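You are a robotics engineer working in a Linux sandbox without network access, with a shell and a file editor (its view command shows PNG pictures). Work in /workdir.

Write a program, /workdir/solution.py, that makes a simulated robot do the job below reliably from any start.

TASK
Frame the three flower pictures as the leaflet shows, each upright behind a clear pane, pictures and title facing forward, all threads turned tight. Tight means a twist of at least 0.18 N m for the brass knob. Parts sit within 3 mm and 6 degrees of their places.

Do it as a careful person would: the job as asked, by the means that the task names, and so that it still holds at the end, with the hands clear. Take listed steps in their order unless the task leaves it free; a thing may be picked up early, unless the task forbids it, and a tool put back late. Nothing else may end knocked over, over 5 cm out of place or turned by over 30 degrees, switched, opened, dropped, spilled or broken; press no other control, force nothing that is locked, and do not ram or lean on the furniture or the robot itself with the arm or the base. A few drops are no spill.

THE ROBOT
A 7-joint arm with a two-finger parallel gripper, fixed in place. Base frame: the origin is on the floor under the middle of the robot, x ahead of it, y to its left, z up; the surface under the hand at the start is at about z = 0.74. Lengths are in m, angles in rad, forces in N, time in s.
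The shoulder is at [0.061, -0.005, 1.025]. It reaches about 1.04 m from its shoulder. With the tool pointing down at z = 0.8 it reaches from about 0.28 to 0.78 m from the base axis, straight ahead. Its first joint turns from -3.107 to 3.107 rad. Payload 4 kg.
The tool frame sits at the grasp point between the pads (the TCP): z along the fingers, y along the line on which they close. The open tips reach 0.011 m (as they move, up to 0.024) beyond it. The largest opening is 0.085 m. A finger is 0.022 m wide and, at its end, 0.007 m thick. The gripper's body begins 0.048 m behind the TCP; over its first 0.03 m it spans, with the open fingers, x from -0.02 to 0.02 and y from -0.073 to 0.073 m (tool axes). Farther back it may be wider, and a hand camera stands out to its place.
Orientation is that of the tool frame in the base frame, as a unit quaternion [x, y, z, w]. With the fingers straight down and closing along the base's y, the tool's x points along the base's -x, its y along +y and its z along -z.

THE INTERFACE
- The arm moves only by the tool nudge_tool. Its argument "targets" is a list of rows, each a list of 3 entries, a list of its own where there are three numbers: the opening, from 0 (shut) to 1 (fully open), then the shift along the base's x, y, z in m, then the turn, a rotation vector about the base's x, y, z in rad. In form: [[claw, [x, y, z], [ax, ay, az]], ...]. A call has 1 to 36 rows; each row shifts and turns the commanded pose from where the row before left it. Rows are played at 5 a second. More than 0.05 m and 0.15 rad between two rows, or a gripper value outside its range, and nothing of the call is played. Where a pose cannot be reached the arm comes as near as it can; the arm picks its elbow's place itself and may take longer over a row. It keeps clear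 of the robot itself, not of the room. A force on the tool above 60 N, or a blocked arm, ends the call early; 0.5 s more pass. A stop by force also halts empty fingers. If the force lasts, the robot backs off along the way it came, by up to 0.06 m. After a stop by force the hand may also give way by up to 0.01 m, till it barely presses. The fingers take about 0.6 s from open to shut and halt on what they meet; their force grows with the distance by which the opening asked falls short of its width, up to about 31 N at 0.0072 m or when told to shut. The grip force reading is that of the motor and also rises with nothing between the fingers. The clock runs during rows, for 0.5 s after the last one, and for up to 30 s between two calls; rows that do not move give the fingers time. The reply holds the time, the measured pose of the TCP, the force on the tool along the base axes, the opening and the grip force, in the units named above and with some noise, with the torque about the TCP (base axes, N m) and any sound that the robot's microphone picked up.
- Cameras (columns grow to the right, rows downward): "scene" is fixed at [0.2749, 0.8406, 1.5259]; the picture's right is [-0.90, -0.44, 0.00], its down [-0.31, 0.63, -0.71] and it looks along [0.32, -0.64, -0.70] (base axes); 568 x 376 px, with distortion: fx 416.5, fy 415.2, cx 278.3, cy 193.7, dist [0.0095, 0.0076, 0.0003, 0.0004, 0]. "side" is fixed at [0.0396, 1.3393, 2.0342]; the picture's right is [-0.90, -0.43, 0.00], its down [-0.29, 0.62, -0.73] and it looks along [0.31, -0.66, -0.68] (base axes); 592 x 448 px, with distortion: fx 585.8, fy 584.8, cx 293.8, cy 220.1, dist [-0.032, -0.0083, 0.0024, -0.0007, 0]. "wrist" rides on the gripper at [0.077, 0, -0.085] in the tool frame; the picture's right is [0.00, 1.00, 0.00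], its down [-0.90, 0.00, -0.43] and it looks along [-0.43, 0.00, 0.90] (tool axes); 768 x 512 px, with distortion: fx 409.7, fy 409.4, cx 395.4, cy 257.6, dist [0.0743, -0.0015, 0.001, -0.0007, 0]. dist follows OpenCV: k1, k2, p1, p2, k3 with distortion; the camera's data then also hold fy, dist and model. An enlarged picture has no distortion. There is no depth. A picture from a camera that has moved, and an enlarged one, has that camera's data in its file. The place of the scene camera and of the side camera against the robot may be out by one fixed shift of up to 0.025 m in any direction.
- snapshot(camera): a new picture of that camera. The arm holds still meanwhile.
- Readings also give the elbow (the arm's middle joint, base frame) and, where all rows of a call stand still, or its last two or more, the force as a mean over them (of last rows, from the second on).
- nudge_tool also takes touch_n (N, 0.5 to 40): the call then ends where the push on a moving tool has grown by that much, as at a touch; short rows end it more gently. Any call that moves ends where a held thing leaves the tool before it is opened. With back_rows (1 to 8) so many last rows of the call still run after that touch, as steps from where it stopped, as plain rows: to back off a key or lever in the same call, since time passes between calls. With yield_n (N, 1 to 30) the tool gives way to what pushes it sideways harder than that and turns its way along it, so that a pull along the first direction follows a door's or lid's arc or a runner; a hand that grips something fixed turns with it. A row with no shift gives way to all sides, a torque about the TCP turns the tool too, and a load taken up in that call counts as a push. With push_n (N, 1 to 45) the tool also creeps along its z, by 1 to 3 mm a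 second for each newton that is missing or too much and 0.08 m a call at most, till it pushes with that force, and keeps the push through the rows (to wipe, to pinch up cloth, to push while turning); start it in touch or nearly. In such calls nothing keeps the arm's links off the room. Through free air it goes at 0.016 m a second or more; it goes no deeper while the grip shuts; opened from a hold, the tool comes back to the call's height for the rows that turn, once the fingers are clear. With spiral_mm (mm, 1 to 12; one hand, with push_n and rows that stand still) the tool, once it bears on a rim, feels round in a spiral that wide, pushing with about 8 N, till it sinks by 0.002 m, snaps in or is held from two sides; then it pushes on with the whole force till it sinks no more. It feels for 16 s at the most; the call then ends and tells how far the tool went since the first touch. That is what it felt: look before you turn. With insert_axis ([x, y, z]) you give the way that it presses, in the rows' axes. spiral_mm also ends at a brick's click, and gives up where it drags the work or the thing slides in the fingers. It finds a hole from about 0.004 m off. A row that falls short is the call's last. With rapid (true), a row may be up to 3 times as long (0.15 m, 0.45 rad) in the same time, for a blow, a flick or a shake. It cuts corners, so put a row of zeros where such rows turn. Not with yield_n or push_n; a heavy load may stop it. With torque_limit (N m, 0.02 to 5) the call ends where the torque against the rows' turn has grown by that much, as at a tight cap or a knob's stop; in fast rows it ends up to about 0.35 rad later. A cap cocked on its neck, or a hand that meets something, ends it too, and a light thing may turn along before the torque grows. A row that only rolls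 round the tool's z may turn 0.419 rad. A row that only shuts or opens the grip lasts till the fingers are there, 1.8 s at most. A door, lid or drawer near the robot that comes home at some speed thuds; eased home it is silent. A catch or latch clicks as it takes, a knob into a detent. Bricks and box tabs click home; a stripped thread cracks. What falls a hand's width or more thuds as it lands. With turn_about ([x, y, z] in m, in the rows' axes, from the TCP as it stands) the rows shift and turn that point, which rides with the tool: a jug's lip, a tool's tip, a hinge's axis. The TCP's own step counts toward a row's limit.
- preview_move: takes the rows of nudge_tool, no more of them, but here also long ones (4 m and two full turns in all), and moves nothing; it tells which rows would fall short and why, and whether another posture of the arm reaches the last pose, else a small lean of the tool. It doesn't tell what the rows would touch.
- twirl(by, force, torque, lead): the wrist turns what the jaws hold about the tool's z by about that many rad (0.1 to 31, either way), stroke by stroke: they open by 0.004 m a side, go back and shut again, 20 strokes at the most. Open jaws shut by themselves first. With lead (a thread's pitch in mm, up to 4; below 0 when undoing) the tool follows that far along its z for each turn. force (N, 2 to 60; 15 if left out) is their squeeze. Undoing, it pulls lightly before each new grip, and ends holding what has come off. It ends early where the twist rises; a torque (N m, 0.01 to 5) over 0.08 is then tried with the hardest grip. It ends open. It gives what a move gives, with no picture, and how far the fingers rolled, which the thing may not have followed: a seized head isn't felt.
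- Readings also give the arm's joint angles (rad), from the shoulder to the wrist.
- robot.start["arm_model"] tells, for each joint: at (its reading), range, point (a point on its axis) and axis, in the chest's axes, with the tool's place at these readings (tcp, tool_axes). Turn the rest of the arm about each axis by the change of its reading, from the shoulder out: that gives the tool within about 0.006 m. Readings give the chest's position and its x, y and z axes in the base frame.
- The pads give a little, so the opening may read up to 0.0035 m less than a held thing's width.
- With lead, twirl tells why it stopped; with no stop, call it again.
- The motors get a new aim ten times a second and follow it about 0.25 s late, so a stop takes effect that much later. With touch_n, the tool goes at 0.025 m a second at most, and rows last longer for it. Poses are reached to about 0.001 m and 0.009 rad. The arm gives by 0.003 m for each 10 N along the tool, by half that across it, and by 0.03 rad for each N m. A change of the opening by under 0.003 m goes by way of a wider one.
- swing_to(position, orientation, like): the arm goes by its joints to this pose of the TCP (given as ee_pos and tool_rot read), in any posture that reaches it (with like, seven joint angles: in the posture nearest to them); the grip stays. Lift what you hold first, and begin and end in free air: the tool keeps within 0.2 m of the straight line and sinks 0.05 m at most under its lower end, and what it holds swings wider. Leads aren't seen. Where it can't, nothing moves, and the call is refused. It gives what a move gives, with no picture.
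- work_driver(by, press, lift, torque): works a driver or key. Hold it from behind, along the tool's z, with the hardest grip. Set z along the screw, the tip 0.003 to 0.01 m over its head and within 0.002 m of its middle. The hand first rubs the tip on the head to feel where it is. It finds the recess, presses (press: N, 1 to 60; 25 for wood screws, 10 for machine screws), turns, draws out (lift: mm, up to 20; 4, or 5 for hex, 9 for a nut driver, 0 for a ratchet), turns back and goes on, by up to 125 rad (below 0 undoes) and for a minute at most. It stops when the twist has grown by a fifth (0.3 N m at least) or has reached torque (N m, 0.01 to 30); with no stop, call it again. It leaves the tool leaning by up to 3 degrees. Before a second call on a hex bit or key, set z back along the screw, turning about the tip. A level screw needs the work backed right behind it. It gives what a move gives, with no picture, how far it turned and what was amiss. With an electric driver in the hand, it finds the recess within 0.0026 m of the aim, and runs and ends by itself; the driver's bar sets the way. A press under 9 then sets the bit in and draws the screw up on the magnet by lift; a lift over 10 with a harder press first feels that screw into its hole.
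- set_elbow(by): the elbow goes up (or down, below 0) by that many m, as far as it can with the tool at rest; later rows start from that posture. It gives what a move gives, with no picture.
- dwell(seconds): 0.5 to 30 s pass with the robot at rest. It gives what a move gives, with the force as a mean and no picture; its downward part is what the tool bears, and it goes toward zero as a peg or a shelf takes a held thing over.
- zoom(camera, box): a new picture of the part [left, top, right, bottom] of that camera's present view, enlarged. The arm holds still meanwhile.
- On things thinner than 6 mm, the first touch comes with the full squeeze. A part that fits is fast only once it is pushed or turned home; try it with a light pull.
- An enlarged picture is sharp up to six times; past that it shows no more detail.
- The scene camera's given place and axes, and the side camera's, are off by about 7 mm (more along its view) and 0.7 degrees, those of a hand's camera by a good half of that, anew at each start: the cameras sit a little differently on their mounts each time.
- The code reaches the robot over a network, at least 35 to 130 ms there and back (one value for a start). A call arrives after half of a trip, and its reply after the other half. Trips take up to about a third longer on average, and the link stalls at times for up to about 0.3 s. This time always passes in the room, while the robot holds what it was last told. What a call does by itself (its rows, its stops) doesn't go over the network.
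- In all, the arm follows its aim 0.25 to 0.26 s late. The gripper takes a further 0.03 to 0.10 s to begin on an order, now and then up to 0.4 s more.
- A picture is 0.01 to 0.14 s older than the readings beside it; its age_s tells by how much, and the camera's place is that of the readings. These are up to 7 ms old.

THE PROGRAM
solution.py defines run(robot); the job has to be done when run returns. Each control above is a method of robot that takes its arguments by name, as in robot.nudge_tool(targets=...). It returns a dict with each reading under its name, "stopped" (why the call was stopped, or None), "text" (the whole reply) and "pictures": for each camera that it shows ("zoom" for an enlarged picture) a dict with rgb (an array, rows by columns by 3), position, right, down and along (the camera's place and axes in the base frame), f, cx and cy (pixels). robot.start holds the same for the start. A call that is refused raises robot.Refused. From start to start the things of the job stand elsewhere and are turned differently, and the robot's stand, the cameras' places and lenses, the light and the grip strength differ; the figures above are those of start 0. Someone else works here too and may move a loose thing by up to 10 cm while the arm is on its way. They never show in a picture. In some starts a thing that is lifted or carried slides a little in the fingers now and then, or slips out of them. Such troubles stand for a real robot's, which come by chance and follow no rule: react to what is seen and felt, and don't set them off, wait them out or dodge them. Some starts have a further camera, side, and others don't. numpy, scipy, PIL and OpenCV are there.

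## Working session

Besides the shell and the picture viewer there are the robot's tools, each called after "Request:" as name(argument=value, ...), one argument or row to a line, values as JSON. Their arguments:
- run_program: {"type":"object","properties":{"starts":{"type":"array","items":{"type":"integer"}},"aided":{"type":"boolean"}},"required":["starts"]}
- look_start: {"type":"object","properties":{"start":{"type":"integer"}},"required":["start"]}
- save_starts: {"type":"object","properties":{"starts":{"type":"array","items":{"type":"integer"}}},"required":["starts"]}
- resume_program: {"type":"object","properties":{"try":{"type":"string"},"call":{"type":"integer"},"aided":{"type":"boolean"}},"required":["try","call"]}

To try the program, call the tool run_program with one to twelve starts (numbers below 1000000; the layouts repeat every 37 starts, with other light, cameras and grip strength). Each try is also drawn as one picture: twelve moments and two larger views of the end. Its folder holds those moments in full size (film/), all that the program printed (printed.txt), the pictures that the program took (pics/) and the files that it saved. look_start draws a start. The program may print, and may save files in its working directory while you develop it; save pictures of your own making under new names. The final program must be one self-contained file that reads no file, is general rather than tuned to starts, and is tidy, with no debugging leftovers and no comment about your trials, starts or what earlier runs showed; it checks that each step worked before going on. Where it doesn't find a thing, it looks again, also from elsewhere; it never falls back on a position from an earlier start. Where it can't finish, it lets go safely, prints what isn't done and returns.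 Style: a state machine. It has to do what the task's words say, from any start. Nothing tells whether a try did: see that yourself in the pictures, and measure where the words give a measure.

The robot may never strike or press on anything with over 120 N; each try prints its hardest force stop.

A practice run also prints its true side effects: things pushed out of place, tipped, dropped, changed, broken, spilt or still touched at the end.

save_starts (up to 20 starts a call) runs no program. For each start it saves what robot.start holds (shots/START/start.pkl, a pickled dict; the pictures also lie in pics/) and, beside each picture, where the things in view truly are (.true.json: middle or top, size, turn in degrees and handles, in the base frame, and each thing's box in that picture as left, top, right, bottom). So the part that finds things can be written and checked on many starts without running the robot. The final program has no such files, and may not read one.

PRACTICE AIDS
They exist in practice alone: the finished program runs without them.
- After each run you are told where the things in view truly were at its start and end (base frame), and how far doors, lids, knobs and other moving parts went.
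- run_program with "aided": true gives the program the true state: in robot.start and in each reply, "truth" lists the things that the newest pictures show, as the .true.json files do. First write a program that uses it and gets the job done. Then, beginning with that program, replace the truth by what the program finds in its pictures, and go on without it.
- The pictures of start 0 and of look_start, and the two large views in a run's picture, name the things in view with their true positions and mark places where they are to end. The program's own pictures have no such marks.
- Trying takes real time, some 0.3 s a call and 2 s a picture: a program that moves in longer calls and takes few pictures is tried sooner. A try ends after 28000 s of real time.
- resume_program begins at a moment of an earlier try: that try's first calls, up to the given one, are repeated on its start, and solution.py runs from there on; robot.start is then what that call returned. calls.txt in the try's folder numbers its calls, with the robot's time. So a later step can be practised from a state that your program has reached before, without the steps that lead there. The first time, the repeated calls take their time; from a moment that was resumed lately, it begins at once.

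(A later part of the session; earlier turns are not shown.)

```bash
cd /workdir && wc -l src/*.py && cat src/a_geometry.py src/b_shapes.py
```

```text
   179 src/a_geometry.py
   228 src/b_shapes.py
   275 src/c_vision.py
   288 src/d_arm.py
   515 src/e_room.py
   304 src/f_plan.py
   668 src/g_job.py
  2457 total
"""Builds the standing frame: posts, pictures, panes, top rail, knobs and title plate.

Poses are 4 x 4 matrices in the base frame unless said otherwise. The foot's frame has its origin
under the middle of its row of rods, x to the back, y to the left and z up. The board's frame is
that of the foot where the foot belongs, and a part's frame has these same axes when the part sits
in its place.
"""
import contextlib
import copy
import functools
import itertools
from collections import Counter
from dataclasses import dataclass, replace

import cv2
import numpy as np
from scipy.spatial.transform import Rotation

X, Y, Z = np.eye(3)


# ---------------------------------------------------------------------------------- poses

def unit(v):
    return v / np.maximum(np.linalg.norm(v, axis=-1, keepdims=True), 1e-12)


def pose(position=(0, 0, 0), rotation=None):
    matrix = np.eye(4)
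    matrix[:3, 3] = position
    if rotation is not None:
        matrix[:3, :3] = rotation
    return matrix


def rotation_of(vector):
    return cv2.Rodrigues(np.asarray(vector, float))[0]


def turn(axis, degrees):
    return pose(rotation=rotation_of(np.radians(degrees) * axis))


def twist(six):
    return pose(six[:3], rotation_of(six[3:]))


def inverse(a):
    return pose(-a[:3, :3].T @ a[:3, 3], a[:3, :3].T)


def apply(a, points):
    return points @ a[:3, :3].T + a[:3, 3]


def shifted(a, by):
    return pose(a[:3, 3] + by, a[:3, :3])


def turn_between(a, b):
    return Rotation.from_matrix(b[:3, :3] @ a[:3, :3].T).as_rotvec()


def distance(a, b):
    return float(np.linalg.norm(b[:3, 3] - a[:3, 3]))


def angle(a, b):
    return float(np.linalg.norm(turn_between(a, b)))


# ---------------------------------------------------------------------------------- boxes

@dataclass
class Boxes:
    """Oriented boxes: middles (n, 3), axes in columns (n, 3, 3) and half sizes (n, 3)."""
    middle: np.ndarray
    axes: np.ndarray
    half: np.ndarray

    @staticmethod
    def spanning(*spans):
        """From (x0, x1, y0, y1, z0, z1) for each box."""
        s = np.array(spans, float).reshape(-1, 3, 2)
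        return Boxes(s.mean(2), np.tile(np.eye(3), (len(s), 1, 1)), np.abs(s[..., 1] - s[..., 0]) / 2)

    @staticmethod
    def of_size(size):
        return Boxes(np.zeros((1, 3)), np.eye(3)[None], np.array([size]) / 2)

    def __add__(self, other):
        return Boxes(np.vstack([self.middle, other.middle]), np.vstack([self.axes, other.axes]),
                     np.vstack([self.half, other.half]))

    def __getitem__(self, which):
        return Boxes(self.middle[which], self.axes[which], self.half[which])

    def at(self, poses):
        """The boxes moved to a pose, or to each of several."""
        a = np.reshape(poses, (-1, 1, 4, 4))
        middle = (a[..., :3, :3] @ self.middle[..., None])[..., 0] + a[..., :3, 3]
        return Boxes(middle.reshape(-1, 3), (a[..., :3, :3] @ self.axes).reshape(-1, 3, 3), np.tile(self.half, (len(a), 1)))

    def grown(self, by):
        return Boxes(self.middle, self.axes, np.maximum(self.half + by, 1e-4))

    def corners(self):
        signs = np.array(list(itertools.product((-1, 1), repeat=3)))
        return self.middle[:, None] + np.einsum("nij,nkj->nki", self.axes, signs * self.half[:, None])

    def apart_from(self, where):
        """Without the box that has its middle at this pose."""
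        return self[np.linalg.norm(self.middle - where[:3, 3], axis=1) > 0.002]

    def hold(self, points):
        """Which points lie inside a box."""
        local = np.einsum("nij,nki->nkj", self.axes, points - self.middle[:, None])
        return np.any(np.all(np.abs(local) < self.half[:, None], axis=2), axis=0)

    def hide(self, eye, points):
        """Which points lie behind or inside a box, seen from the eye."""
        starts = np.einsum("nij,ni->nj", self.axes, eye - self.middle)[..., None]
        rays = self.axes.transpose(0, 2, 1) @ (points - eye).T + 1e-12
        middles, halves = -starts / rays, self.half[..., None] / np.abs(rays)
        enter, leave = (middles - halves).max(1), (middles + halves).min(1)
        return np.any((enter < leave) & (enter < 1) & (enter > 0), axis=0)

    def gap(self, other, most=0.03):
        """The least gap to other boxes, up to most, by separating axes; below 0 where they overlap."""
        offset = other.middle[None] - self.middle[:, None]
        mine, theirs = (np.einsum("nij,nj->ni", np.abs(b.axes), b.half) for b in (self, other))
        i, j = np.nonzero((np.abs(offset) - mine[:, None] - theirs).max(2) < most)
        if len(i) == 0:
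            return most
        a, b = self.axes[i].transpose(0, 2, 1), other.axes[j].transpose(0, 2, 1)
        across = a[:, :, None, [1, 2, 0]] * b[:, None, :, [2, 0, 1]] - a[:, :, None, [2, 0, 1]] * b[:, None, :, [1, 2, 0]]
        axes = np.concatenate([a, b, unit(across.reshape(-1, 9, 3) + 1e-9)], 1)
        apart = np.abs(axes @ offset[i, j][..., None]) - np.abs(axes @ self.axes[i]) @ self.half[i][..., None] \
            - np.abs(axes @ other.axes[j]) @ other.half[j][..., None]
        return min(most, float(apart.max(1).min()))

    def clear_of(self, other, margin):
        return self.gap(other, margin) >= margin


NO_BOXES = Boxes.spanning()


# ---------------------------------------------------------------------------------- outlines
# An outline has one row for each point: place (3), tangent (3) and the radius by which a round
# surface stands off that place, to the left or the right as seen.

def line(a, b, step=0.004, radius=0.0):
    a, b = np.array(a, float), np.array(b, float)
    count = max(2, round(np.linalg.norm(b - a) / step))
    points = a + (np.arange(count)[:, None] + 0.5) / count * (b - a)
    return np.c_[points, np.tile(unit(b - a), (count, 1)), np.full(count, radius)]


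def circle(middle, radius, count=16):
    t = np.arange(count) * 2 * np.pi / count
    return np.c_[middle + radius * np.c_[np.cos(t), np.sin(t), 0 * t], -np.sin(t), np.cos(t), 0 * t, 0 * t]


def rectangle(x0, x1, y0, y1, z, step=0.004):
    corners = [(x0, y0, z), (x1, y0, z), (x1, y1, z), (x0, y1, z)]
    return np.vstack([line(corners[i - 1], corners[i], step) for i in range(4)])


def cuboid(size, step=0.004):
    x, y, z = np.array(size) / 2
    return np.vstack([rectangle(-x, x, -y, y, s * z, step) for s in (-1, 1)]
                     + [line((s * x, t * y, -z), (s * x, t * y, z), step) for s in (-1, 1) for t in (-1, 1)])


def cylinder(x, y, z0, z1, radius, step=0.004):
    return np.vstack([line((x, y, z0), (x, y, z1), step, s * radius) for s in (-1, 1)])


# ---------------------------------------------------------------------------------- the hand

FULL_OPENING = 0.085
CAMERA = pose((0.0769, 0, -0.0845), np.column_stack([Y, unit(np.array([-0.902, 0, -0.431])),
                                                   unit(np.array([-0.431, 0, 0.902]))]))


def tip_reach(opening):
    """How far the finger tips stand beyond the TCP."""
    return np.sqrt(0.05715 ** 2 - (opening / 2 - 0.005) ** 2) - 0.0321


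@functools.lru_cache(64)
def hand(opening, spare=0.0):
    """The gripper with its camera, in the tool frame, with room to spare round all but the finger tips."""
    tip, half, fingers, links = tip_reach(opening), opening / 2, [], []
    for s in (-1, 1):
        fingers += [(-0.011, 0.011, s * half, s * (half + 0.0075), tip - 0.038, tip),
                    (-0.009, 0.009, s * half, s * (half + 0.0135), tip - 0.040, tip - 0.007)]
        links += [(-0.020, 0.020, s * (half + 0.001 + spare), s * (half + 0.034), tip - 0.070, tip - 0.036)]
    knuckle = 0.062 + 0.165 * opening
    return Boxes.spanning(*fingers) + Boxes.spanning(
        *links, (-0.020, 0.020, -knuckle, knuckle, -0.100, -0.047),
        (-0.038, 0.038, -0.038, 0.038, -0.260, -0.075),
        (-0.055, -0.031, -0.017, 0.017, -0.124, -0.084),
        (0.066, 0.099, -0.022, 0.022, -0.137, -0.087),
        (0.000, 0.079, -0.045, 0.045, -0.173, -0.137),
        (-0.055, 0.055, -0.055, 0.055, -0.370, -0.260)).grown(spare)


def finger_outline(opening):
    """The edges of the pads that the wrist camera sees, in the tool frame."""
    tip, half, lines = tip_reach(opening), opening / 2, []
    for s in (-1, 1):
        inner, outer = s * (half + 0.0015), s * (half + 0.0068)
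        lines += [line((0.011, y, tip - 0.036), (0.011, y, tip - 0.008), 0.003) for y in (inner, outer)]
        lines += [line((x, inner + s * 0.001, z), (x, outer - s * 0.001, z), 0.0008)
                  for x, z in ((0.011, tip - 0.038), (0.0095, tip - 0.0015))]
        lines += [line((-0.011, s * half, tip - 0.02), (-0.011, s * half, tip - 0.006), 0.003),
                  line((-0.006, s * half, tip), (0.006, s * half, tip), 0.003)]
    return np.vstack(lines)


# ---------------------------------------------------------------------------------- board, foot and leaflet

@dataclass(eq=False)
class Shape:
    outline: np.ndarray
    solid: Boxes


def stand_spans(stands, half_length, height):
    return [(x - 0.008, x + 0.008, y - half_length, y + half_length, 0, height) for x, y in stands]


def tops(spans):
    return np.vstack([rectangle(*span[:4], span[5]) for span in spans])


BOARD_SPAN = (-0.230, 0.110, -0.410, 0.410)
TABLE_LEVEL = -0.012
GROUND = Boxes.spanning((-0.8, 0.8, -1, 1, -0.2, TABLE_LEVEL), (*BOARD_SPAN, -0.1, 0))
TALL_STANDS = [(-0.18, 0.27), (-0.07, 0.34), (0.04, 0.26), (-0.04, -0.29), (0.015, -0.29), (0.07, -0.29)]
LOW_STANDS = [(-0.18, 0.10)]
STAND_SPANS = stand_spans(TALL_STANDS, 0.045, 0.014) + stand_spans(LOW_STANDS, 0.040, 0.007)
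STANDS = Boxes.spanning(*STAND_SPANS)
BOARD_EDGE = rectangle(*BOARD_SPAN, -0.0003, 0.01)
BOARD = Shape(np.vstack([BOARD_EDGE, tops(STAND_SPANS)]), NO_BOXES)

FOOT_SPAN = (-0.0498, 0.0338, -0.1695, 0.1695)
ROD_Y, ROD_TOP, PIN_Y, PIN_TOP, ROD_RADIUS = 0.144, 0.158, 0.048, 0.090, 0.003
RODS = [(s * y, top) for s in (-1, 1) for y, top in ((ROD_Y, ROD_TOP), (PIN_Y, PIN_TOP))]
SLOT_X = -0.038
RIB_SPANS = [(s * 0.0157, s * 0.020, -0.16, 0.16, 0.02, 0.0257) for s in (-1, 1)] \
    + [(SLOT_X - 0.006, SLOT_X + 0.006, -0.04, 0.04, 0.02, 0.026)]
FOOT_BODY = Boxes.spanning((*FOOT_SPAN, 0, 0.02), *RIB_SPANS,
                           *[(-ROD_RADIUS, ROD_RADIUS, y - ROD_RADIUS, y + ROD_RADIUS, 0, top) for y, top in RODS])
PLAIN_FOOT = Shape(np.vstack([rectangle(*FOOT_SPAN, 0.019)]
                             + [cylinder(0, y, 0.03, top - 0.01, ROD_RADIUS) for y, top in RODS]),
                   Boxes.spanning((*FOOT_SPAN, 0, 0.0188)))
FOOT = Shape(np.vstack([PLAIN_FOOT.outline, tops(RIB_SPANS)]
                       + [cylinder(0, y, top - 0.009, top - 0.002, ROD_RADIUS, 0.001) for y, top in RODS]
                       + [circle(np.array([0, y, top]), 0.002, 8) for y, top in RODS]), PLAIN_FOOT.solid)
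PLAIN_FIXTURE = Shape(np.vstack([PLAIN_FOOT.outline, BOARD_EDGE]), FOOT.solid)
FIXTURE = Shape(np.vstack([FOOT.outline, BOARD.outline]), FOOT.solid)

LEAFLET_SPAN = (0.0, 0.297, -0.21, 0.21)    # x runs up the page from the middle of its lower edge
LEAFLET_LEAN = pose((0, 0, -0.005)) @ turn(Y, -60)
LEAFLET = Shape(rectangle(*LEAFLET_SPAN, 0, 0.01), Boxes.spanning((*LEAFLET_SPAN, -0.1, -0.001)))


# ---------------------------------------------------------------------------------- the parts

HALF_TURNS = [pose(), turn(Z, 180), turn(Y, 180), turn(X, 180)]


@dataclass(eq=False)
class Grasp:
    tool: np.ndarray        # the tool's pose in the part's frame
    width: float
    tilt: float             # degrees between the fingers and the part's down, above 0 with the camera on top
    cost: float
    play: float = 0.016     # by which the fingers open wider than the part
    press: float = 0.0      # how much deeper the fingers go unless they touch what the part lies on

    @property
    def opening(self):
        return min(FULL_OPENING, self.width + self.play)


@dataclass(eq=False)
class Kind(Shape):
    name: str
    stuff: str
    size: np.ndarray
    grasps: list
    tilts: tuple            # pairs of tilt and cost for setting the part in; low where the camera sees its lower end
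    alike: list             # the turns that leave the part as it is
    lies: list              # the turns in which it can lie on the board
    stands: list = ()       # where on the board it can stand in a slot instead
    slot_depth: float = 0.0
    fall: float = 0.0       # how far it may slide into its place when let go

    def tilt_cost(self, degrees, beyond=np.inf):
        return np.interp(degrees, *zip(*self.tilts), left=beyond, right=beyond)

    @property
    def lower_end(self):
        return -self.size[2] / 2 * Z


def grasps_across(closing, width, points, depths=((0.007, 0.0), (0.003, 0.5)), step=5):
    """Grasps all round a closing axis: the pads reach by each depth beyond each point. Both come with a cost."""
    grasps = []
    for degrees, side in itertools.product(range(-180, 180, step), (1, -1)):
        rotation = turn(side * closing, degrees)[:3, :3] @ np.column_stack([np.cross(Z, side * closing),
                                                                            side * closing, -Z])
        tilt = round(np.degrees(np.arctan2(rotation[2, 0], -rotation[2, 2])))
        for (point, cost), (depth, extra) in itertools.product(points, depths):
            tool = pose(point - (tip_reach(width) - depth) * rotation[:, 2], rotation)
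            grasps.append(Grasp(tool, width, tilt, cost + extra))
    return grasps


def block(name, stuff, size, outlines, **fields):
    return Kind(np.vstack(outlines), Boxes.of_size(size), name, stuff, np.array(size), **fields)


def sheet(name, stuff, width, height, margin=0.0, **fields):
    """A thin upright part, held by its side edges near the top. The print on its front leaves a margin."""
    outline = cuboid((0.003, width, height), 0.003)
    outline[outline[:, 0] < -0.00149, 1] *= 1 - 2 * margin / width
    ends = (1, -1) if len(fields["alike"]) > 1 else (1,)
    points = [(end * (height / 2 - down) * Z, cost) for end in ends
              for down, cost in ((0.005, 0), (0.001, 0.4), (-0.002, 0.9))]
    return block(name, stuff, (0.003, width, height), [outline], grasps=grasps_across(Y, width, points, ((0.007, 0.0),)),
                 lies=[turn(Y, 90), turn(Y, -90)], **fields)


def knob():
    head, neck = 0.0126, 0.0075
    outline = np.vstack([circle(0.015 * Z, 0.006, 12), circle(0.0115 * Z, head, 24), circle(0.0025 * Z, head, 24),
                         circle(-0.015 * Z, neck), cylinder(0, 0, 0.0025, 0.0115, head, 0.003),
                         cylinder(0, 0, -0.015, -0.002, neck, 0.003)])
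    spokes = Boxes.spanning(*[(-0.92 * r, 0.92 * r, -0.38 * r, 0.38 * r, z0, z1)
                              for r, z0, z1 in ((head, 0.0025, 0.0115), (neck, -0.015, 0.0145))])
    spins = [turn(Z, degrees) for degrees in range(0, 360, 30)]
    grasps = [Grasp(spin @ g.tool, g.width, g.tilt, g.cost) for spin in spins[:6]
              for g in grasps_across(Y, 0.025, [(0.006 * Z, 0)])]
    return Kind(outline, spokes.at([turn(Z, degrees) for degrees in (0, 45, 90, 135)]), "knob", "brass",
                np.array([0.025, 0.025, 0.030]), grasps, tilts=((-20, 1.5), (-10, 0.3), (0, 0), (10, 0.3), (20, 1.5)),
                alike=spins, lies=[pose(), turn(Y, 72)])


POST_POINTS = [(z * Z, cost) for z, cost in ((0.042, 0), (0.02, 0.3), (0, 0.5), (-0.02, 0.3), (-0.042, 0))]
POST = block("post", "walnut", (0.028, 0.022, 0.114), alike=HALF_TURNS,
             lies=[pose(), turn(X, 90), turn(X, 90) @ turn(Z, 90)],
             grasps=grasps_across(Y, 0.022, POST_POINTS) + grasps_across(X, 0.028, POST_POINTS),
             tilts=((-50, 1.5), (-20, 0.7), (0, 0.2), (15, 0.2), (25, 0.8), (45, 0.8), (55, 0), (65, 0), (75, 0.8), (90, 2)),
             outlines=[cuboid((0.028, 0.014, 0.114), 0.002)] + [circle(s * 0.057 * Z, 0.0035) for s in (-1, 1)]
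             + [line((x, y, -0.053), (x, y, 0.053), 0.003) for x in (-0.014, 0.014) for y in (-0.011, 0.011)])
TALL_SHEET = dict(width=0.081, height=0.112, stands=TALL_STANDS, slot_depth=0.014, fall=0.055,
                  tilts=((-45, 1.2), (-15, 0.6), (0, 0.4), (15, 0.2), (25, 0.2), (35, 1.5), (50, 1.5), (55, 0.2), (60, 0),
                         (70, 0.8), (90, 1.5)))
FERN, ROSE, POPPY = (sheet(f"{name} picture", "card", alike=[pose()], margin=margin, **TALL_SHEET)
                     for name, margin in (("fern", 0.0002), ("rose", 0.0002), ("poppy", 0.0006)))
PANE = sheet("pane", "acrylic", alike=HALF_TURNS, **TALL_SHEET)
PLATE = sheet("title plate", "brass", 0.070, 0.022, alike=[pose()], stands=LOW_STANDS, slot_depth=0.007,
              tilts=((25, 2), (45, 0.5), (55, 0), (65, 0), (75, 1)))
RAIL_GRASPS = grasps_across(X, 0.032, [((0, y, 0.003), 12 * abs(y)) for y in (0, -0.03, 0.03, -0.06, 0.06)],
                            ((0.006, 0.0), (0.002, 0.2), (-0.002, 0.4), (-0.005, 1.0)))
RAIL = block("top rail", "walnut", (0.032, 0.324, 0.014), alike=HALF_TURNS[:2], lies=[pose()],
             grasps=[grasp for grasp in RAIL_GRASPS if hand(0.032)[:1].at(grasp.tool).corners()[..., 2].min() < 0.002],
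             tilts=((-45, 3), (30, 3), (45, 1.5), (55, 0)),
             outlines=[cuboid((0.032, 0.324, 0.014), 0.003)] + [circle(np.array([0, s * ROD_Y, 0.007]), 0.0043) for s in (-1, 1)])
KNOB = knob()

# The pictures' fronts in 6 x 5 patches: warmth, then purple, from top to bottom and from one side to the middle.
FRONTS = {kind: np.take(front, (0, 1, 2, 1, 0), axis=2).transpose(1, 2, 0) / 10 for kind, front in (
    (FERN, (((-3, -4, -8), (-3, -5, -7), (-3, -6, -6), (-3, -6, -6), (-3, -6, -5), (-2, -4, -3)),
            ((2, 0, -7), (2, -2, -6), (2, -4, -4), (1, -5, -4), (0, -5, -2), (1, -2, -1)))),
    (ROSE, (((3, 0, -1), (4, -1, 0), (4, -1, 0), (4, 1, -1), (4, 2, 1), (3, 2, -3)),
            ((-3, 4, 7), (-3, 9, 10), (-3, 9, 10), (-4, 3, 7), (-5, -9, -3), (-3, -6, -4)))),
    (POPPY, (((-8, 2, 4), (-7, 8, 7), (-4, 9, 8), (-7, -2, 8), (-7, -6, -6), (-6, -7, -6)),
             ((-2, -2, 0), (-1, 0, 5), (-2, 0, 6), (-2, -1, -1), (-2, -6, -2), (-1, -4, -4)))))}


@dataclass(eq=False)
class Place:
    """Where a part goes, in the foot's frame; entry is how far above it the part begins to engage."""
    kind: Kind
    pose: np.ndarray
    entry: float

    def seats(self, target, where):
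        """Whether a part at this pose has gone in; a knob has once it sits on its thread."""
        return np.all(np.abs(where - target)[:3, 3] < (0.003, 0.003, 0.008 if self.kind is KNOB else 0.003))


BAYS = (0.096, 0.0, -0.096)     # from the viewer's left
PLACES = ([Place(POST, pose((0, y, 0.077)), top - 0.02) for y, top in sorted(RODS, reverse=True)]
          + [Place(kind, pose((0.0065, y, 0.076)), 0.114) for kind, y in zip((FERN, ROSE, POPPY), BAYS)]
          + [Place(PANE, pose((-0.0065, y, 0.076)), 0.114) for y in BAYS]
          + [Place(RAIL, pose((0, 0, 0.141)), ROD_TOP - 0.134)]
          + [Place(KNOB, pose((0, s * ROD_Y, 0.163)), ROD_TOP - 0.148) for s in (1, -1)]
          + [Place(PLATE, pose((SLOT_X, 0, 0.031)), 0.006)])
```

```bash
cd /workdir && cat src/d_arm.py
```

```text
# ---------------------------------------------------------------------------------- the arm

FORWARD = np.diag([1.0, -1.0, -1.0])    # fingers down, the camera on the side away from the robot

JOINT_AXES = np.array([Z, Y, -Z, Y, -Z, Y, -Z])
FULL_RANGE = np.array([2.1, 2.15, 3.0, 2.53, 3.0, 2.04, 3.05])      # the upper arm keeps off what stands behind the shoulder
EASY_RANGE = np.array([1.9, 1.5, 1.4, 2.53, 2.4, 2.04, 3.0])
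ALOFT_RANGE = np.array([(-1.3, 0.25, 0, 1.25, -2.4, -1.2, -2.6), (1.3, 0.25, 0, 1.25, 2.4, 1.2, 2.6)])


class Setback(Exception):
    """A step that did not work; the job looks again and tries anew."""


class NoWay(Setback):
    """A pose to which no free way was found."""


def berth(body, obstacles, *ends):
    """The gap to keep on a way between these poses."""
    gap = min(0.02, 0.7 * body.at(ends).gap(obstacles))
    return min(gap, 1.5 * gap - 0.0005)


class Arm:
    def __init__(self, robot):
        self.robot = robot
        self.read(robot.start)
        self.claw = self.opening
        self.mount = np.zeros(6)
        self.offsets = []
        self.last_view = None
        self.safe_ground = NO_BOXES     # over which a load is best carried
        self.wary = False           # set once the arm has met something where it expected free air
        model, chest = robot.start["arm_model"], np.array(robot.start["chest position"])
        shoulder, elbow, wrist = (np.array(model["point"][i]) for i in (1, 3, 5))
        self.shoulder = chest + np.array([*model["point"][0][:2], shoulder[2]])
        self.upper_arm, self.forearm = np.linalg.norm(elbow - shoulder), np.linalg.norm(wrist - elbow)
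        self.hand_length = np.linalg.norm(model["tcp"] - wrist)
        self.lengths = (0, self.upper_arm, 0, self.forearm, 0, self.hand_length, 0)

    def read(self, reply):
        self.reply = reply
        self.pose = pose(reply["ee_pos"], Rotation.from_quat(reply["tool_rot"]).as_matrix())
        self.opening = float(np.clip(reply["opening"], 0, FULL_OPENING))
        return reply.get("stopped")

    def look(self):
        """A picture of the wrist camera, placed in the frame of the arm's own readings."""
        picture = self.robot.snapshot(camera="wrist")["pictures"]["wrist"]
        view = View(picture, self.mount, self.opening)
        self.offsets.append(self.pose[:3, 3] - view.tool[:3, 3])
        view.given = shifted(view.given, np.median(self.offsets, axis=0))
        self.last_view = view
        return view

    # The arm's joints and reach, to about a centimetre.

    @property
    def joints(self):
        return np.array(self.reply["joint angles"])

    def links(self, joints):
        """The poses of the seven links' far ends, the last being the tool's."""
        poses = [pose(self.shoulder)]
        for by, axis, length in zip(joints + (0, 0, 0, 0, 0, 0, np.pi), JOINT_AXES, self.lengths):
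            poses.append(poses[-1] @ twist(np.r_[0, 0, 0, by * axis]) @ pose(length * Z))
        return np.array(poses[1:])

    def postures(self, tool):
        """The two sets of joint angles that reach a pose with the elbow on top, the less wound one first."""
        wrist = tool[:3, 3] - self.hand_length * tool[:3, 2] - self.shoulder
        elbow = np.arccos(np.clip((wrist @ wrist - self.upper_arm ** 2 - self.forearm ** 2)
                                  / (2 * self.upper_arm * self.forearm), -1, 1))
        lean = np.arctan2(np.hypot(*wrist[:2]), wrist[2]) \
            - np.arctan2(self.forearm * np.sin(elbow), self.upper_arm + self.forearm * np.cos(elbow))
        joints = np.array([np.arctan2(wrist[1], wrist[0]), lean, 0, elbow, 0, 0, 0])
        rest = self.links(joints)[3, :3, :3].T @ tool[:3, :3]
        joints[4:] = -np.arctan2(rest[1, 2], rest[0, 2]), np.arccos(np.clip(rest[2, 2], -1, 1)), -np.arctan2(-rest[2, 1], rest[2, 0])
        flipped = np.r_[joints[:4], joints[4:] * (1, -1, 1) - np.pi * np.sign(joints[4:]) * (1, 0, 1)]
        return sorted((joints, flipped), key=lambda option: np.max(np.abs(option[4:]) / EASY_RANGE[4:]))

    def course(self, poses):
        """The joint angles at each of these poses, if the arm follows them; it takes the least motion for each step."""
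        joints, course = self.joints, []
        for before, after in itertools.pairwise([self.pose, *poses]):
            step = np.r_[after[:3, 3] - before[:3, 3], turn_between(before, after)]
            count = int(np.linalg.norm(step * (5, 5, 5, 1, 1, 1)) / 0.08) + 1
            for _ in range(count):
                links = self.links(joints)
                axes = np.einsum("nij,nj->ni", links[:, :3, :3], JOINT_AXES)
                levers = links[-1, :3, 3] - np.vstack([self.shoulder, links[:-1, :3, 3]])
                joints = joints + np.linalg.lstsq(np.c_[np.cross(axes, levers), axes].T, step / count, rcond=None)[0]
            course.append(joints)
        return np.array(course)

    def keeps_within(self, poses, limits, obstacles):
        """Whether in following these poses the joints stay within the limits and the forearm clear of the obstacles."""
        course, forearm = self.course(poses), Boxes.spanning((-0.05, 0.05, -0.05, 0.05, -self.forearm - 0.06, -0.06))
        return np.all(np.abs(course) < limits) and forearm.at([self.links(joints)[3] for joints in course]).clear_of(obstacles, 0.005)

    def strain(self, tools):
        """For an array of poses: about 0 where they are easy, more near the arm's limits, endless beyond them."""
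        wrist = tools[..., :3, 3] - self.hand_length * tools[..., :3, 2] - self.shoulder
        span, radius = np.linalg.norm(wrist, axis=-1), np.linalg.norm(wrist[..., :2], axis=-1)
        cosine = (span ** 2 + self.forearm ** 2 - self.upper_arm ** 2) / (2 * span * self.forearm)
        slope = (np.arctan2(wrist[..., 2], radius) - np.arccos(np.clip(cosine, -1, 1)))[..., None]
        outward = unit(wrist * (1, 1, 0))
        forearm = outward * np.cos(slope) + Z * np.sin(slope)
        bend = np.arccos(np.clip(np.sum(forearm * tools[..., :3, 2], -1), -1, 1))
        roll = np.arccos(np.clip(np.sum(tools[..., :3, 0] * unit(outward + Z), -1), -1, 1))
        longest = self.upper_arm + self.forearm
        margin = np.min([(span - 0.262) / 0.05, (longest - 0.012 - span) / 0.03, (radius - 0.22) / 0.05,
                         (1.92 - bend) / 0.3], axis=0)
        return np.where(margin > 0, np.clip(1 - margin, 0, 1) + 0.8 * np.clip(roll - 1.5, 0, None), np.inf)

    # Moves.

    def rows(self, poses, step=0.045, swing=0.14):
        rows, before = [], self.pose
        for after in poses:
            shift, spin = after[:3, 3] - before[:3, 3], turn_between(before, after)
            count = int(max(1, np.ceil(np.linalg.norm(shift) / step), np.ceil(np.linalg.norm(spin) / swing)))
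            rows += [self.row(shift / count, spin / count)] * count
            before = after
        return rows

    def row(self, shift=(0, 0, 0), spin=(0, 0, 0)):
        return [float(np.clip(self.claw / FULL_OPENING, 0, 1)), [float(v) for v in shift], [float(v) for v in spin]]

    def play(self, rows, **options):
        """Gives why the rows ended early, or None."""
        for first in range(0, len(rows), 36):
            stopped = self.read(self.robot.nudge_tool(targets=rows[first:first + 36], **options))
            if stopped:
                return stopped
        return None

    def can_follow(self, poses):
        picked = np.unique(np.linspace(0, len(poses) - 1, 36).round().astype(int))
        rows = self.rows([poses[i] for i in picked], step=4, swing=4)
        try:
            return "fall short" not in self.robot.preview_move(targets=rows)["text"]
        except self.robot.Refused:
            return False

    def go(self, poses, step=0.045):
        """Through free air, along straight lines, as far as the arm gets."""
        stopped = self.play(self.rows(poses, step) + [self.row()], **(dict(touch_n=15) if self.wary else {}))
        if stopped:
            self.wary |= "left the tool" not in stopped
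            raise Setback(f"the arm was {stopped}")

    def move(self, *poses, step=0.045):
        self.go(poses, step)
        self.expect(poses[-1])

    def expect(self, tool):
        if distance(self.pose, tool) > 0.008 or angle(self.pose, tool) > 0.06:
            raise Setback("the arm fell short")

    def aimed(self, tool, point):
        """The pose that puts a point of the tool frame where tool would; turns within the joints' play are left out."""
        if angle(self.pose, tool) > 0.012:
            return tool
        return shifted(self.pose, apply(tool, point) - apply(self.pose, point))

    def feel(self, tool, force, step=0.005, point=np.zeros(3)):
        """Goes slowly to a pose, and tells whether it met something on the way."""
        met = bool(self.play(self.rows([self.aimed(tool, point)], step), touch_n=force))
        if not met:
            self.expect(tool)
        return met

    def close_in(self, tool, back, stops, point=np.zeros(3)):
        """Feels towards tool from the direction back and aims anew at each stop, so that no joint has to reverse."""
        return any(self.feel(shifted(tool, stop * back), 6, point=point) for stop in stops)

    def grip(self, opening):
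        self.claw = opening
        self.play([self.row()] * 2)

    def roll(self, by, step=0.4, shift=np.zeros(3), **options):
        """Turns the tool about its own z; gives why that ended early, or None."""
        count = int(np.ceil(abs(by) / step))
        return self.play([self.row(shift / count, self.pose[:3, 2] * by / count)] * count, **options)

    @property
    def wrist_angle(self):
        return self.joints[6]

    def swing_through(self, postures, tools):
        """Goes by the joints to each of these poses, in about these postures; tells whether the arm accepted them all."""
        try:
            for joints, tool in zip(postures, tools):
                if self.read(self.robot.swing_to(position=tool[:3, 3].tolist(), like=joints.tolist(),
                                                 orientation=Rotation.from_matrix(tool[:3, :3]).as_quat().tolist())):
                    raise Setback("the arm was stopped while it swung round")
        except self.robot.Refused:
            return False
        return True

    def swing(self, goal):
        """Goes by the joints to these angles, in as few stages as the arm accepts, or as far as it does."""
        for stages in (1, 2, 4):
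            postures = np.linspace(self.joints, goal, stages + 1)[1:]
            if self.swing_through(postures, [self.links(joints)[-1] for joints in postures]):
                return

    def rise(self, obstacles=NO_BOXES, load=NO_BOXES):
        """Raises the whole arm about the shoulder, till the hand and its load can swing above everything."""
        body, height = self.body(load), 0.06 + np.linalg.norm(load.corners(), axis=2).max(initial=0)
        for lift in (0, 0.04, 0.08, 0.12):
            start = shifted(self.pose, lift * Z - self.shoulder)
            wrist = start[:3, 3] - self.hand_length * start[:3, 2]
            start = shifted(start, -max(np.linalg.norm(wrist) + 0.03 - self.upper_arm - self.forearm, 0) * unit(wrist * (1, 1, 0)))
            out = start[:3, 3]
            degrees = np.degrees(np.arcsin(min(0.9, height / np.linalg.norm(out))) - np.arcsin(unit(out)[2]))
            poses = [shifted(self.pose, s * (out + self.shoulder - self.pose[:3, 3])) for s in np.linspace(0, 1, 3 + int(50 * lift))[1:]]
            poses += [shifted(turn(unit(np.cross(out, Z)), by) @ start, self.shoulder) for by in np.arange(2, degrees + 2, 2)]
            if degrees <= 0 and not lift:
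                return
            if body.at(poses).clear_of(obstacles, berth(body, obstacles, self.pose)):
                self.go(poses[1::2])
                break
        if self.pose[2, 3] < self.shoulder[2] + height - 0.05:
            raise NoWay("the arm cannot rise")

    def body(self, load):
        return hand(max(self.claw, self.opening)) + load

    def way(self, goal, joints, obstacles, load):
        """A low free way to goal along which the joints would turn evenly to these angles: its cost, postures and poses."""
        start, body = self.joints, self.body(load)
        first, last = (np.r_[end[:3, 3] - tool[:3, 3], turn_between(tool, end)]
                       for end, tool in ((self.pose, self.links(start)[-1]), (goal, self.links(joints)[-1])))
        s = np.linspace(0, 1, 2 * int(np.max(np.abs(joints - start) * (18, 16, 8, 16, 8, 10, 8))) + 15)[1:, None]
        along = s * s * (3 - 2 * s)
        postures = start + along * (joints - start)
        tools = np.array([pose(tool[:3, 3] + error[:3], rotation_of(error[3:]) @ tool[:3, :3])
                          for tool, error in zip((self.links(p)[-1] for p in postures), first + along * (last - first))])
        outward, options = unit((tools[:, :3, 3] - self.shoulder) * (1, 1, 0)), []
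        for rise, pull in itertools.product((0, 0.03, 0.06, 0.1, 0.15, 0.22), (0, 0.06, -0.06, 0.1, 0.14)):
            poses = tools.copy()
            poses[:, :3, 3] += 4 * s * (1 - s) * (rise * Z - pull * outward)
            lengths = np.linalg.norm(np.diff(poses[:, :2, 3], axis=0), axis=1)
            risk = 0 if load is NO_BOXES else lengths @ (1.8 - 1.5 * self.safe_ground.hold(poses[1:, :3, 3]))
            options.append((rise + abs(pull) + risk, poses))
        margin = berth(body, obstacles, self.pose, goal)
        for cost, poses in sorted(options, key=lambda option: option[0]):
            if np.isfinite(self.strain(poses)).all() and body.at(poses).clear_of(obstacles, margin):
                return cost, postures[1::2], poses[1::2]
        return np.inf, [], []

    def nearest_first(self, postures):
        return sorted(postures, key=lambda joints: np.abs(joints - self.joints).sum())

    def outsets(self, goal, obstacles, load):
        """Brings the arm into one posture after the other for going on to goal, and gives the joints' limits from each.

        A load is swung low where that can be done, the empty hand high above everything.
        """
        postures = self.postures(goal)
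        yield postures, EASY_RANGE
        for joints in self.nearest_first(postures) if load is not NO_BOXES else ():
            stages = [items[::-3][::-1] for items in self.way(goal, joints, obstacles, load)[1:]]
            if len(stages[0]) and np.all(np.abs(joints) < FULL_RANGE):
                done = self.swing_through(*stages)
                note("low swing", done, len(stages[0]), joints, self.joints)
                yield self.nearest_first(postures), FULL_RANGE
        for joints in (*postures, np.zeros(7)):
            self.rise(obstacles, load)
            self.swing(np.clip(joints, *ALOFT_RANGE))
            note("aloft") if load is not NO_BOXES else 0
            yield self.nearest_first(postures), FULL_RANGE

    def travel(self, goal, obstacles, load=NO_BOXES, then=()):
        """Goes to goal round the obstacles, in a posture from which the poses in then can be followed."""
        for postures, limits in self.outsets(goal, obstacles, load):
            ways = (self.way(goal, joints, obstacles, load) for joints in postures)
            if load is not NO_BOXES:
                ways = sorted([self.way(goal, self.course([goal])[0], obstacles, load), *ways], key=lambda way: way[0])
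            for _, _, way in ways:
                if len(way) and self.keeps_within([*way, *then], limits, obstacles) and self.can_follow([*way, *then]):
                    return self.move(*way)
        raise NoWay("there is no way for the arm")
```

```bash
cd /workdir && cat src/c_vision.py
```

```text
# ---------------------------------------------------------------------------------- pictures

class View:
    """A picture with its camera. Views of one camera share the array with its mounting error."""

    def __init__(self, picture, mount, opening=None):
        self.rgb = np.asarray(picture["rgb"])
        self.log = cv2.GaussianBlur(np.log(self.rgb.astype(np.float32) + 12), (0, 0), 0.7)
        self.layers = [self.log]    # an edge counts where it shows in each of them
        self.given = pose(picture["position"], np.column_stack([picture[k] for k in ("right", "down", "along")]))
        self.focal = np.array([picture["f"], picture.get("fy", picture["f"])])
        self.centre = np.array([picture["cx"], picture["cy"]])
        self.dist = picture.get("dist", np.zeros(5))
        self.size = np.array(self.rgb.shape[1::-1])
        self.mount = mount
        self.opening = opening      # of the fingers in a picture of the wrist camera

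    @property
    def tool(self):
        return self.given @ inverse(CAMERA)

    @property
    def hand(self):
        return NO_BOXES if self.opening is None else hand(self.opening, 0.002).grown(0.0003).at(self.tool)

    @property
    def pose(self):
        return self.given @ twist(self.mount)

    @property
    def eye(self):
        return self.pose[:3, 3]

    def pixels(self, local):
        """Where points given in the camera's frame show."""
        x, y = np.clip(local[:, :2] / np.maximum(local[:, 2:], 1e-3), -2, 2).T
        k1, k2, p1, p2, k3 = self.dist
        r = x * x + y * y
        scale = 1 + r * (k1 + r * (k2 + r * k3))
        return self.centre + self.focal * np.column_stack([x * scale + 2 * p1 * x * y + p2 * (r + 2 * x * x),
                                                           y * scale + 2 * p2 * x * y + p1 * (r + 2 * y * y)])

    def project(self, points):
        return self.pixels(apply(inverse(self.pose), points))

    def rays(self, pixels):
        """The directions in which these pixels look."""
        local = np.c_[(pixels - self.centre) / self.focal, np.ones(len(pixels))]
        for _ in range(5):
            local[:, :2] += (pixels - self.pixels(local)) / self.focal
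        return local @ self.pose[:3, :3].T

    def inside(self, pixels, border=4):
        return np.all((pixels > border) & (pixels < self.size - 1 - border), axis=1)

    def moved_to(self, tool):
        """The wrist camera's view from another pose of the tool, for telling what it would show."""
        view = copy.copy(self)
        view.given = tool @ CAMERA
        return view

    def joined(self, other):
        """The view with only those edges that the other has at the same pixels, as of a thing that rides with the camera."""
        view = copy.copy(self)
        view.layers = self.layers + other.layers
        return view

    def sees(self, points, boxes=NO_BOXES):
        seen = self.inside(self.project(points)) & ((points - self.eye) @ self.pose[:3, 2] > 0.02)
        seen[seen] = ~boxes.hide(self.eye, points[seen])
        return seen

    def cover(self, boxes):
        """The mask of the pixels that the boxes cover."""
        mask = np.zeros(self.rgb.shape[:2], np.uint8)
        local = apply(inverse(self.pose), boxes.corners())
        pixels = self.pixels(local[local[..., 2].min(1) > 0.005].reshape(-1, 3))
        for corners in np.round(pixels).astype(np.int32).reshape(-1, 8, 2):
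            cv2.fillConvexPoly(mask, cv2.convexHull(corners), 1)
        return mask

    def sample(self, image, pixels):
        grid = pixels.astype(np.float32)
        return cv2.remap(image, grid[..., 0], grid[..., 1], cv2.INTER_LINEAR, borderMode=cv2.BORDER_REPLICATE)

    def edges_near(self, pixels, normals, reach):
        """For each pixel, how far along its normal the best edge lies, and how strong it is."""
        steps = np.arange(-np.ceil(reach) - 1, np.ceil(reach) + 1.1, 0.5)
        across = pixels[:, None] + steps[:, None] * normals[:, None]
        along = (normals[:, ::-1] * (1, -1))[:, None]
        profile = np.array([sum(self.sample(layer, across + k * along) for k in range(-2, 3)) / 5 for layer in self.layers])
        slope = profile[:, :, 2:] - profile[:, :, :-2]
        grey = slope.mean(3, keepdims=True)
        strength = np.linalg.norm(grey + 2 * (slope - grey), axis=3).min(0)
        before, here, after = strength[:, :-2], strength[:, 1:-1], strength[:, 2:]
        merit = ((here > before) & (here >= after)) * here * np.exp(-(steps[2:-2] / reach) ** 2)
        best = (np.arange(len(pixels)), merit.argmax(1))
        before, here, after = before[best], here[best], after[best]
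        offset = steps[2:-2][best[1]] + 0.25 * (before - after) / np.minimum(before - 2 * here + after, -1e-6)
        return offset, here * (merit[best] > 0)


DIRECTIONS = 12     # of edges in a picture that are told apart
UNSEEN = 0.3        # the support for an edge where a view does not show it


def stroke(direction, half):
    """A small picture of a straight line through its middle."""
    image, reach = np.zeros((2 * half + 1,) * 2, np.uint8), half * np.array([np.cos(direction), np.sin(direction)])
    return cv2.line(image, *(np.round(half + s * reach).astype(int) for s in (-1, 1)), 1)


class EdgeMap:
    """The straight edges of one view, outside the known things, for a quick and rough test of many poses."""

    def __init__(self, view, known):
        self.view, covered = view, view.cover(view.hand.grown(0.002) + known) > 0
        image, strengths, crests = 2 * view.log - view.log.mean(2, keepdims=True), [], []
        rightward, downward = (cv2.Sobel(image, -1, dx, 1 - dx, scale=1 / 8) for dx in (1, 0))
        for direction in np.arange(DIRECTIONS) * np.pi / DIRECTIONS:
            along = np.float32(stroke(direction, 4))
            slope = cv2.filter2D(cv2.addWeighted(downward, np.cos(direction), rightward, -np.sin(direction), 0), -1, along / along.sum())
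            strengths.append(cv2.sqrt(cv2.transform(slope * slope, np.ones((1, 3)))))
            crests.append(strengths[-1] >= cv2.dilate(strengths[-1], stroke(direction + np.pi / 2, 2)))
        least, self.maps = 0.9 * functools.reduce(np.maximum, strengths), np.empty((DIRECTIONS, *covered.shape), np.float16)
        for layer, strength, crest in zip(self.maps, strengths, crests):
            marks = np.clip(strength / 0.04 - 0.2, 0, 1) * (crest & (strength > least))
            layer[:] = cv2.blur(cv2.dilate(marks, np.ones((5, 5))), (3, 3))
        self.maps[:, covered] = self.maps[:, [0, -1]] = self.maps[:, :, [0, -1]] = UNSEEN
        finder = cv2.createLineSegmentDetector()
        found = [finder.detect(np.uint8(np.clip(128 + 200 * (tint - np.median(tint)), 0, 255)))[0]
                 for tint in np.moveaxis(view.log @ TINTS[:, :2] * (0.6, 1), 2, 0)]
        ends = np.vstack([np.empty((0, 2, 2))] + [pieces.reshape(-1, 2, 2) for pieces in found if pieces is not None])
        column, row = np.clip(ends.mean(1), 0, view.size - 1).astype(int).T
        self.pieces = ends[(np.linalg.norm(ends[:, 1] - ends[:, 0], axis=1) > 25) & ~covered[row, column]]

    def support(self, starts, stops):
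        """From 0 to 1 for each straight line in space: how much of it lies on edges."""
        a, b = self.view.project(starts), self.view.project(stops)
        direction = np.round(np.arctan2(*(b - a).T[::-1]) * DIRECTIONS / np.pi).astype(int) % DIRECTIONS
        column, row = np.clip(a + np.linspace(0.08, 0.92, 8)[:, None, None] * (b - a) + 0.5, 0, self.view.size - 1).astype(int).T
        return self.maps[direction[:, None], row, column].mean(1, dtype=float)


def edges_in_space(maps, levels, lengths, wanted):
    """Where between these levels the other views place each view's straight pieces: (support, start, stop), the best first."""
    found = []
    for edge_map in maps:
        eye, others = edge_map.view.eye, [other for other in maps if other is not edge_map]
        for rays in edge_map.view.rays(edge_map.pieces.reshape(-1, 2)).reshape(-1, 2, 3):
            starts, stops = eye + rays[:, None] * ((levels - eye[2]) / np.minimum(rays[:, 2:], -0.05))[..., None]
            spans = np.linalg.norm(starts[:, None] - stops, axis=2)
            i, j = np.nonzero((spans > lengths[0]) & (spans < lengths[1]) & wanted(starts)[:, None] & wanted(stops))
            if len(i):
                support = sum(other.support(starts[i], stops[j]) for other in others) / len(others)
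                found.append((support.max(), starts[i[support.argmax()]], stops[j[support.argmax()]]))
    return sorted(found, key=lambda edge: -edge[0])


def faces_along(size, start, stop):
    """The poses, finely spaced, of a face of this size across y and z that has the line from start to stop on an edge."""
    along, length, poses = unit(stop - start), np.linalg.norm(stop - start), []
    level, rolls = unit(np.cross(Z + 0.01 * X, along)), np.radians(np.arange(0, 360, 3))[:, None]
    inward = np.cos(rolls) * level + np.sin(rolls) * np.cross(along, level)
    for side, other in ((1, 2), (2, 1)):
        faces = np.tile(np.eye(4), (len(rolls), 1, 1))
        faces[:, :3, side], faces[:, :3, other], faces[:, :3, 3] = along, inward, (start + stop + size[other] * inward) / 2
        faces[:, :3, 0] = np.cross(faces[:, :3, 1], faces[:, :3, 2])
        slack = (size[side] - length) / 2 + 0.003
        poses += [pose(slide * along) @ faces for slide in np.arange(-slack, slack + 0.002, 0.004)]
    return np.vstack(poses)


def face_corners(size, poses):
    return poses[:, None, :3, 3] + np.einsum("nij,kj->nki", poses[:, :3, :3], size / 2 * ((0, 1, 1), (0, 1, -1), (0, -1, -1), (0, -1, 1)))


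def face_support(maps, size, poses):
    """From 0 to 1 for each pose of a face: how well all its four edges show."""
    corners = face_corners(size, poses)
    lines = corners.reshape(-1, 3), np.roll(corners, 1, axis=1).reshape(-1, 3)
    return np.sqrt(sum(edge_map.support(*lines) for edge_map in maps) / len(maps)).reshape(-1, 4).mean(1) ** 2


def visible_outline(view, outline, where, boxes):
    """The outline's points that the view shows, with their normals in the picture and their size of a pixel."""
    points, tangents = apply(where, outline[:, :3]), outline[:, 3:6] @ where[:3, :3].T
    side = np.cross(tangents, unit(points - view.eye))
    points = points + outline[:, 6:] * unit(side)
    seen = view.sees(points, boxes) & (np.linalg.norm(side, axis=1) > 0.12)
    points, tangents = points[seen], tangents[seen]
    pixels = view.project(points)
    normals = unit(view.project(points + 1e-4 * tangents) - pixels)[:, ::-1] * (1, -1)
    return points, pixels, normals, (points - view.eye) @ view.pose[:3, 2] / view.focal[0]


def fit_outline(shape, start, views, spread, reaches, others=NO_BOXES, frame=None, mount_spread=0.0):
    """Moves a shape till its outline lies on the edges in the views.

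    spread: how far it may be from start, as three shifts and three turns in frame (its own if
    left out). reaches: how far edges are looked for, in m, round by round. With mount_spread the
    mounting error of the views' camera is fitted too. Gives the pose and the share of the visible
    outline that lies on an edge, for that one of the shape's axes along which it is least.
    """
    frame = start if frame is None else frame
    mount = views[0].mount
    scale = np.r_[spread, np.broadcast_to(mount_spread, 6)]
    state, first_mount, share = np.zeros(12), mount.copy(), 0.0

    def placed():
        return frame @ twist(state[:6] * scale[:6]) @ inverse(frame) @ start

    for reach in reaches:
        where = placed()
        boxes = others + shape.solid.grown(-0.0004).at(where)
        rows, misses, limits, found, holds = [], [], [], [], []
        sights = [(view, shape.outline, where, boxes + view.hand, 1) for view in views]
        if np.any(mount_spread):
            sights += [(view, finger_outline(view.opening), view.tool, NO_BOXES, 0)
                       for view in views if view.opening and view.opening > 0.02]
        for view, outline, at, blockers, moving in sights:
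            points, pixels, normals, size = visible_outline(view, outline, at, blockers)
            if len(points) < 4:
                continue
            offset, strength = view.edges_near(pixels, normals, max(2.0, reach / np.median(size)))
            slope = np.column_stack([np.sum((view.project(points + 1e-5 * axis) - pixels) * normals, 1)
                                     for axis in (X, Y, Z)]) * size[:, None] / 1e-5
            row = []
            for origin, sign in ((frame, moving), (view.pose, -1)):
                row += [sign * slope @ origin[:3, :3], sign * np.cross(points - origin[:3, 3], slope) @ origin[:3, :3]]
            rows.append(np.hstack(row) * scale)
            misses.append(offset * size)
            limits.append(np.maximum(size, 0.0005))
            found.append(strength > 0.035)
            holds.append(moving * (slope @ where[:3, :3]) ** 2)
        if not rows:
            return where, 0.0
        rows, misses, limits, found, holds = map(np.concatenate, (rows, misses, limits, found, holds))
        step = np.zeros(12)
        for softness in np.geomspace(reach, reach / 4, 6):
            left = misses - rows @ step
            weight = found / (1 + (left / np.maximum(softness, 0.4 * limits)) ** 2) ** 2 / (2 * limits) ** 2
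            step = np.linalg.solve(rows.T @ (rows * weight[:, None]) + np.eye(12), rows.T @ (weight * misses) - state)
        state += step
        mount[:] = first_mount + state[6:] * scale[6:]
        on_edge = found & (np.abs(misses - rows @ step) < 1.2 * limits)
        share = float(np.min((on_edge @ holds + 4 * on_edge.mean()) / (holds.sum(0) + 4)))
    return placed(), share


def best_share(shape, where, views, others):
    """The share of the outline that lies on edges, in the best of the views that show most of the shape."""
    points = apply(where, shape.outline[:, :3])
    return max((fit_outline(shape, where, [view], [0.0005] * 3 + [0] * 3, [0.001], others)[1]
                for view in views if view.sees(points, view.hand).mean() > 0.8), default=0.0)


TINTS = np.array([[1 / 3, 1, 1], [1 / 3, 0, -2], [1 / 3, -1, 1]], np.float32)   # log RGB to light, warmth, purple


def plane(frame, height, middle, reach, cell):
    """A grid of points on a level plane: rows run along the frame's x and columns along its y."""
    xs, ys = (m + cell * np.arange(-round(r / cell), round(r / cell) + 1) for m, r in zip(middle, reach))
    return apply(frame, np.stack(np.broadcast_arrays(xs[:, None], ys, height), -1))


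def tints_at(view, points, blockers=NO_BOXES):
    """The tints that a view shows at a grid of points, and where it shows them."""
    pixels = view.project(points.reshape(-1, 3))
    seen = view.inside(pixels).reshape(points.shape[:-1])
    pixels = pixels.reshape(*points.shape[:-1], 2)
    seen &= view.sample(view.cover(view.hand.grown(0.002) + blockers), pixels) == 0
    return view.sample(view.log, pixels) @ TINTS, seen & ((points - view.eye) @ view.pose[:3, 2] > 0)
```

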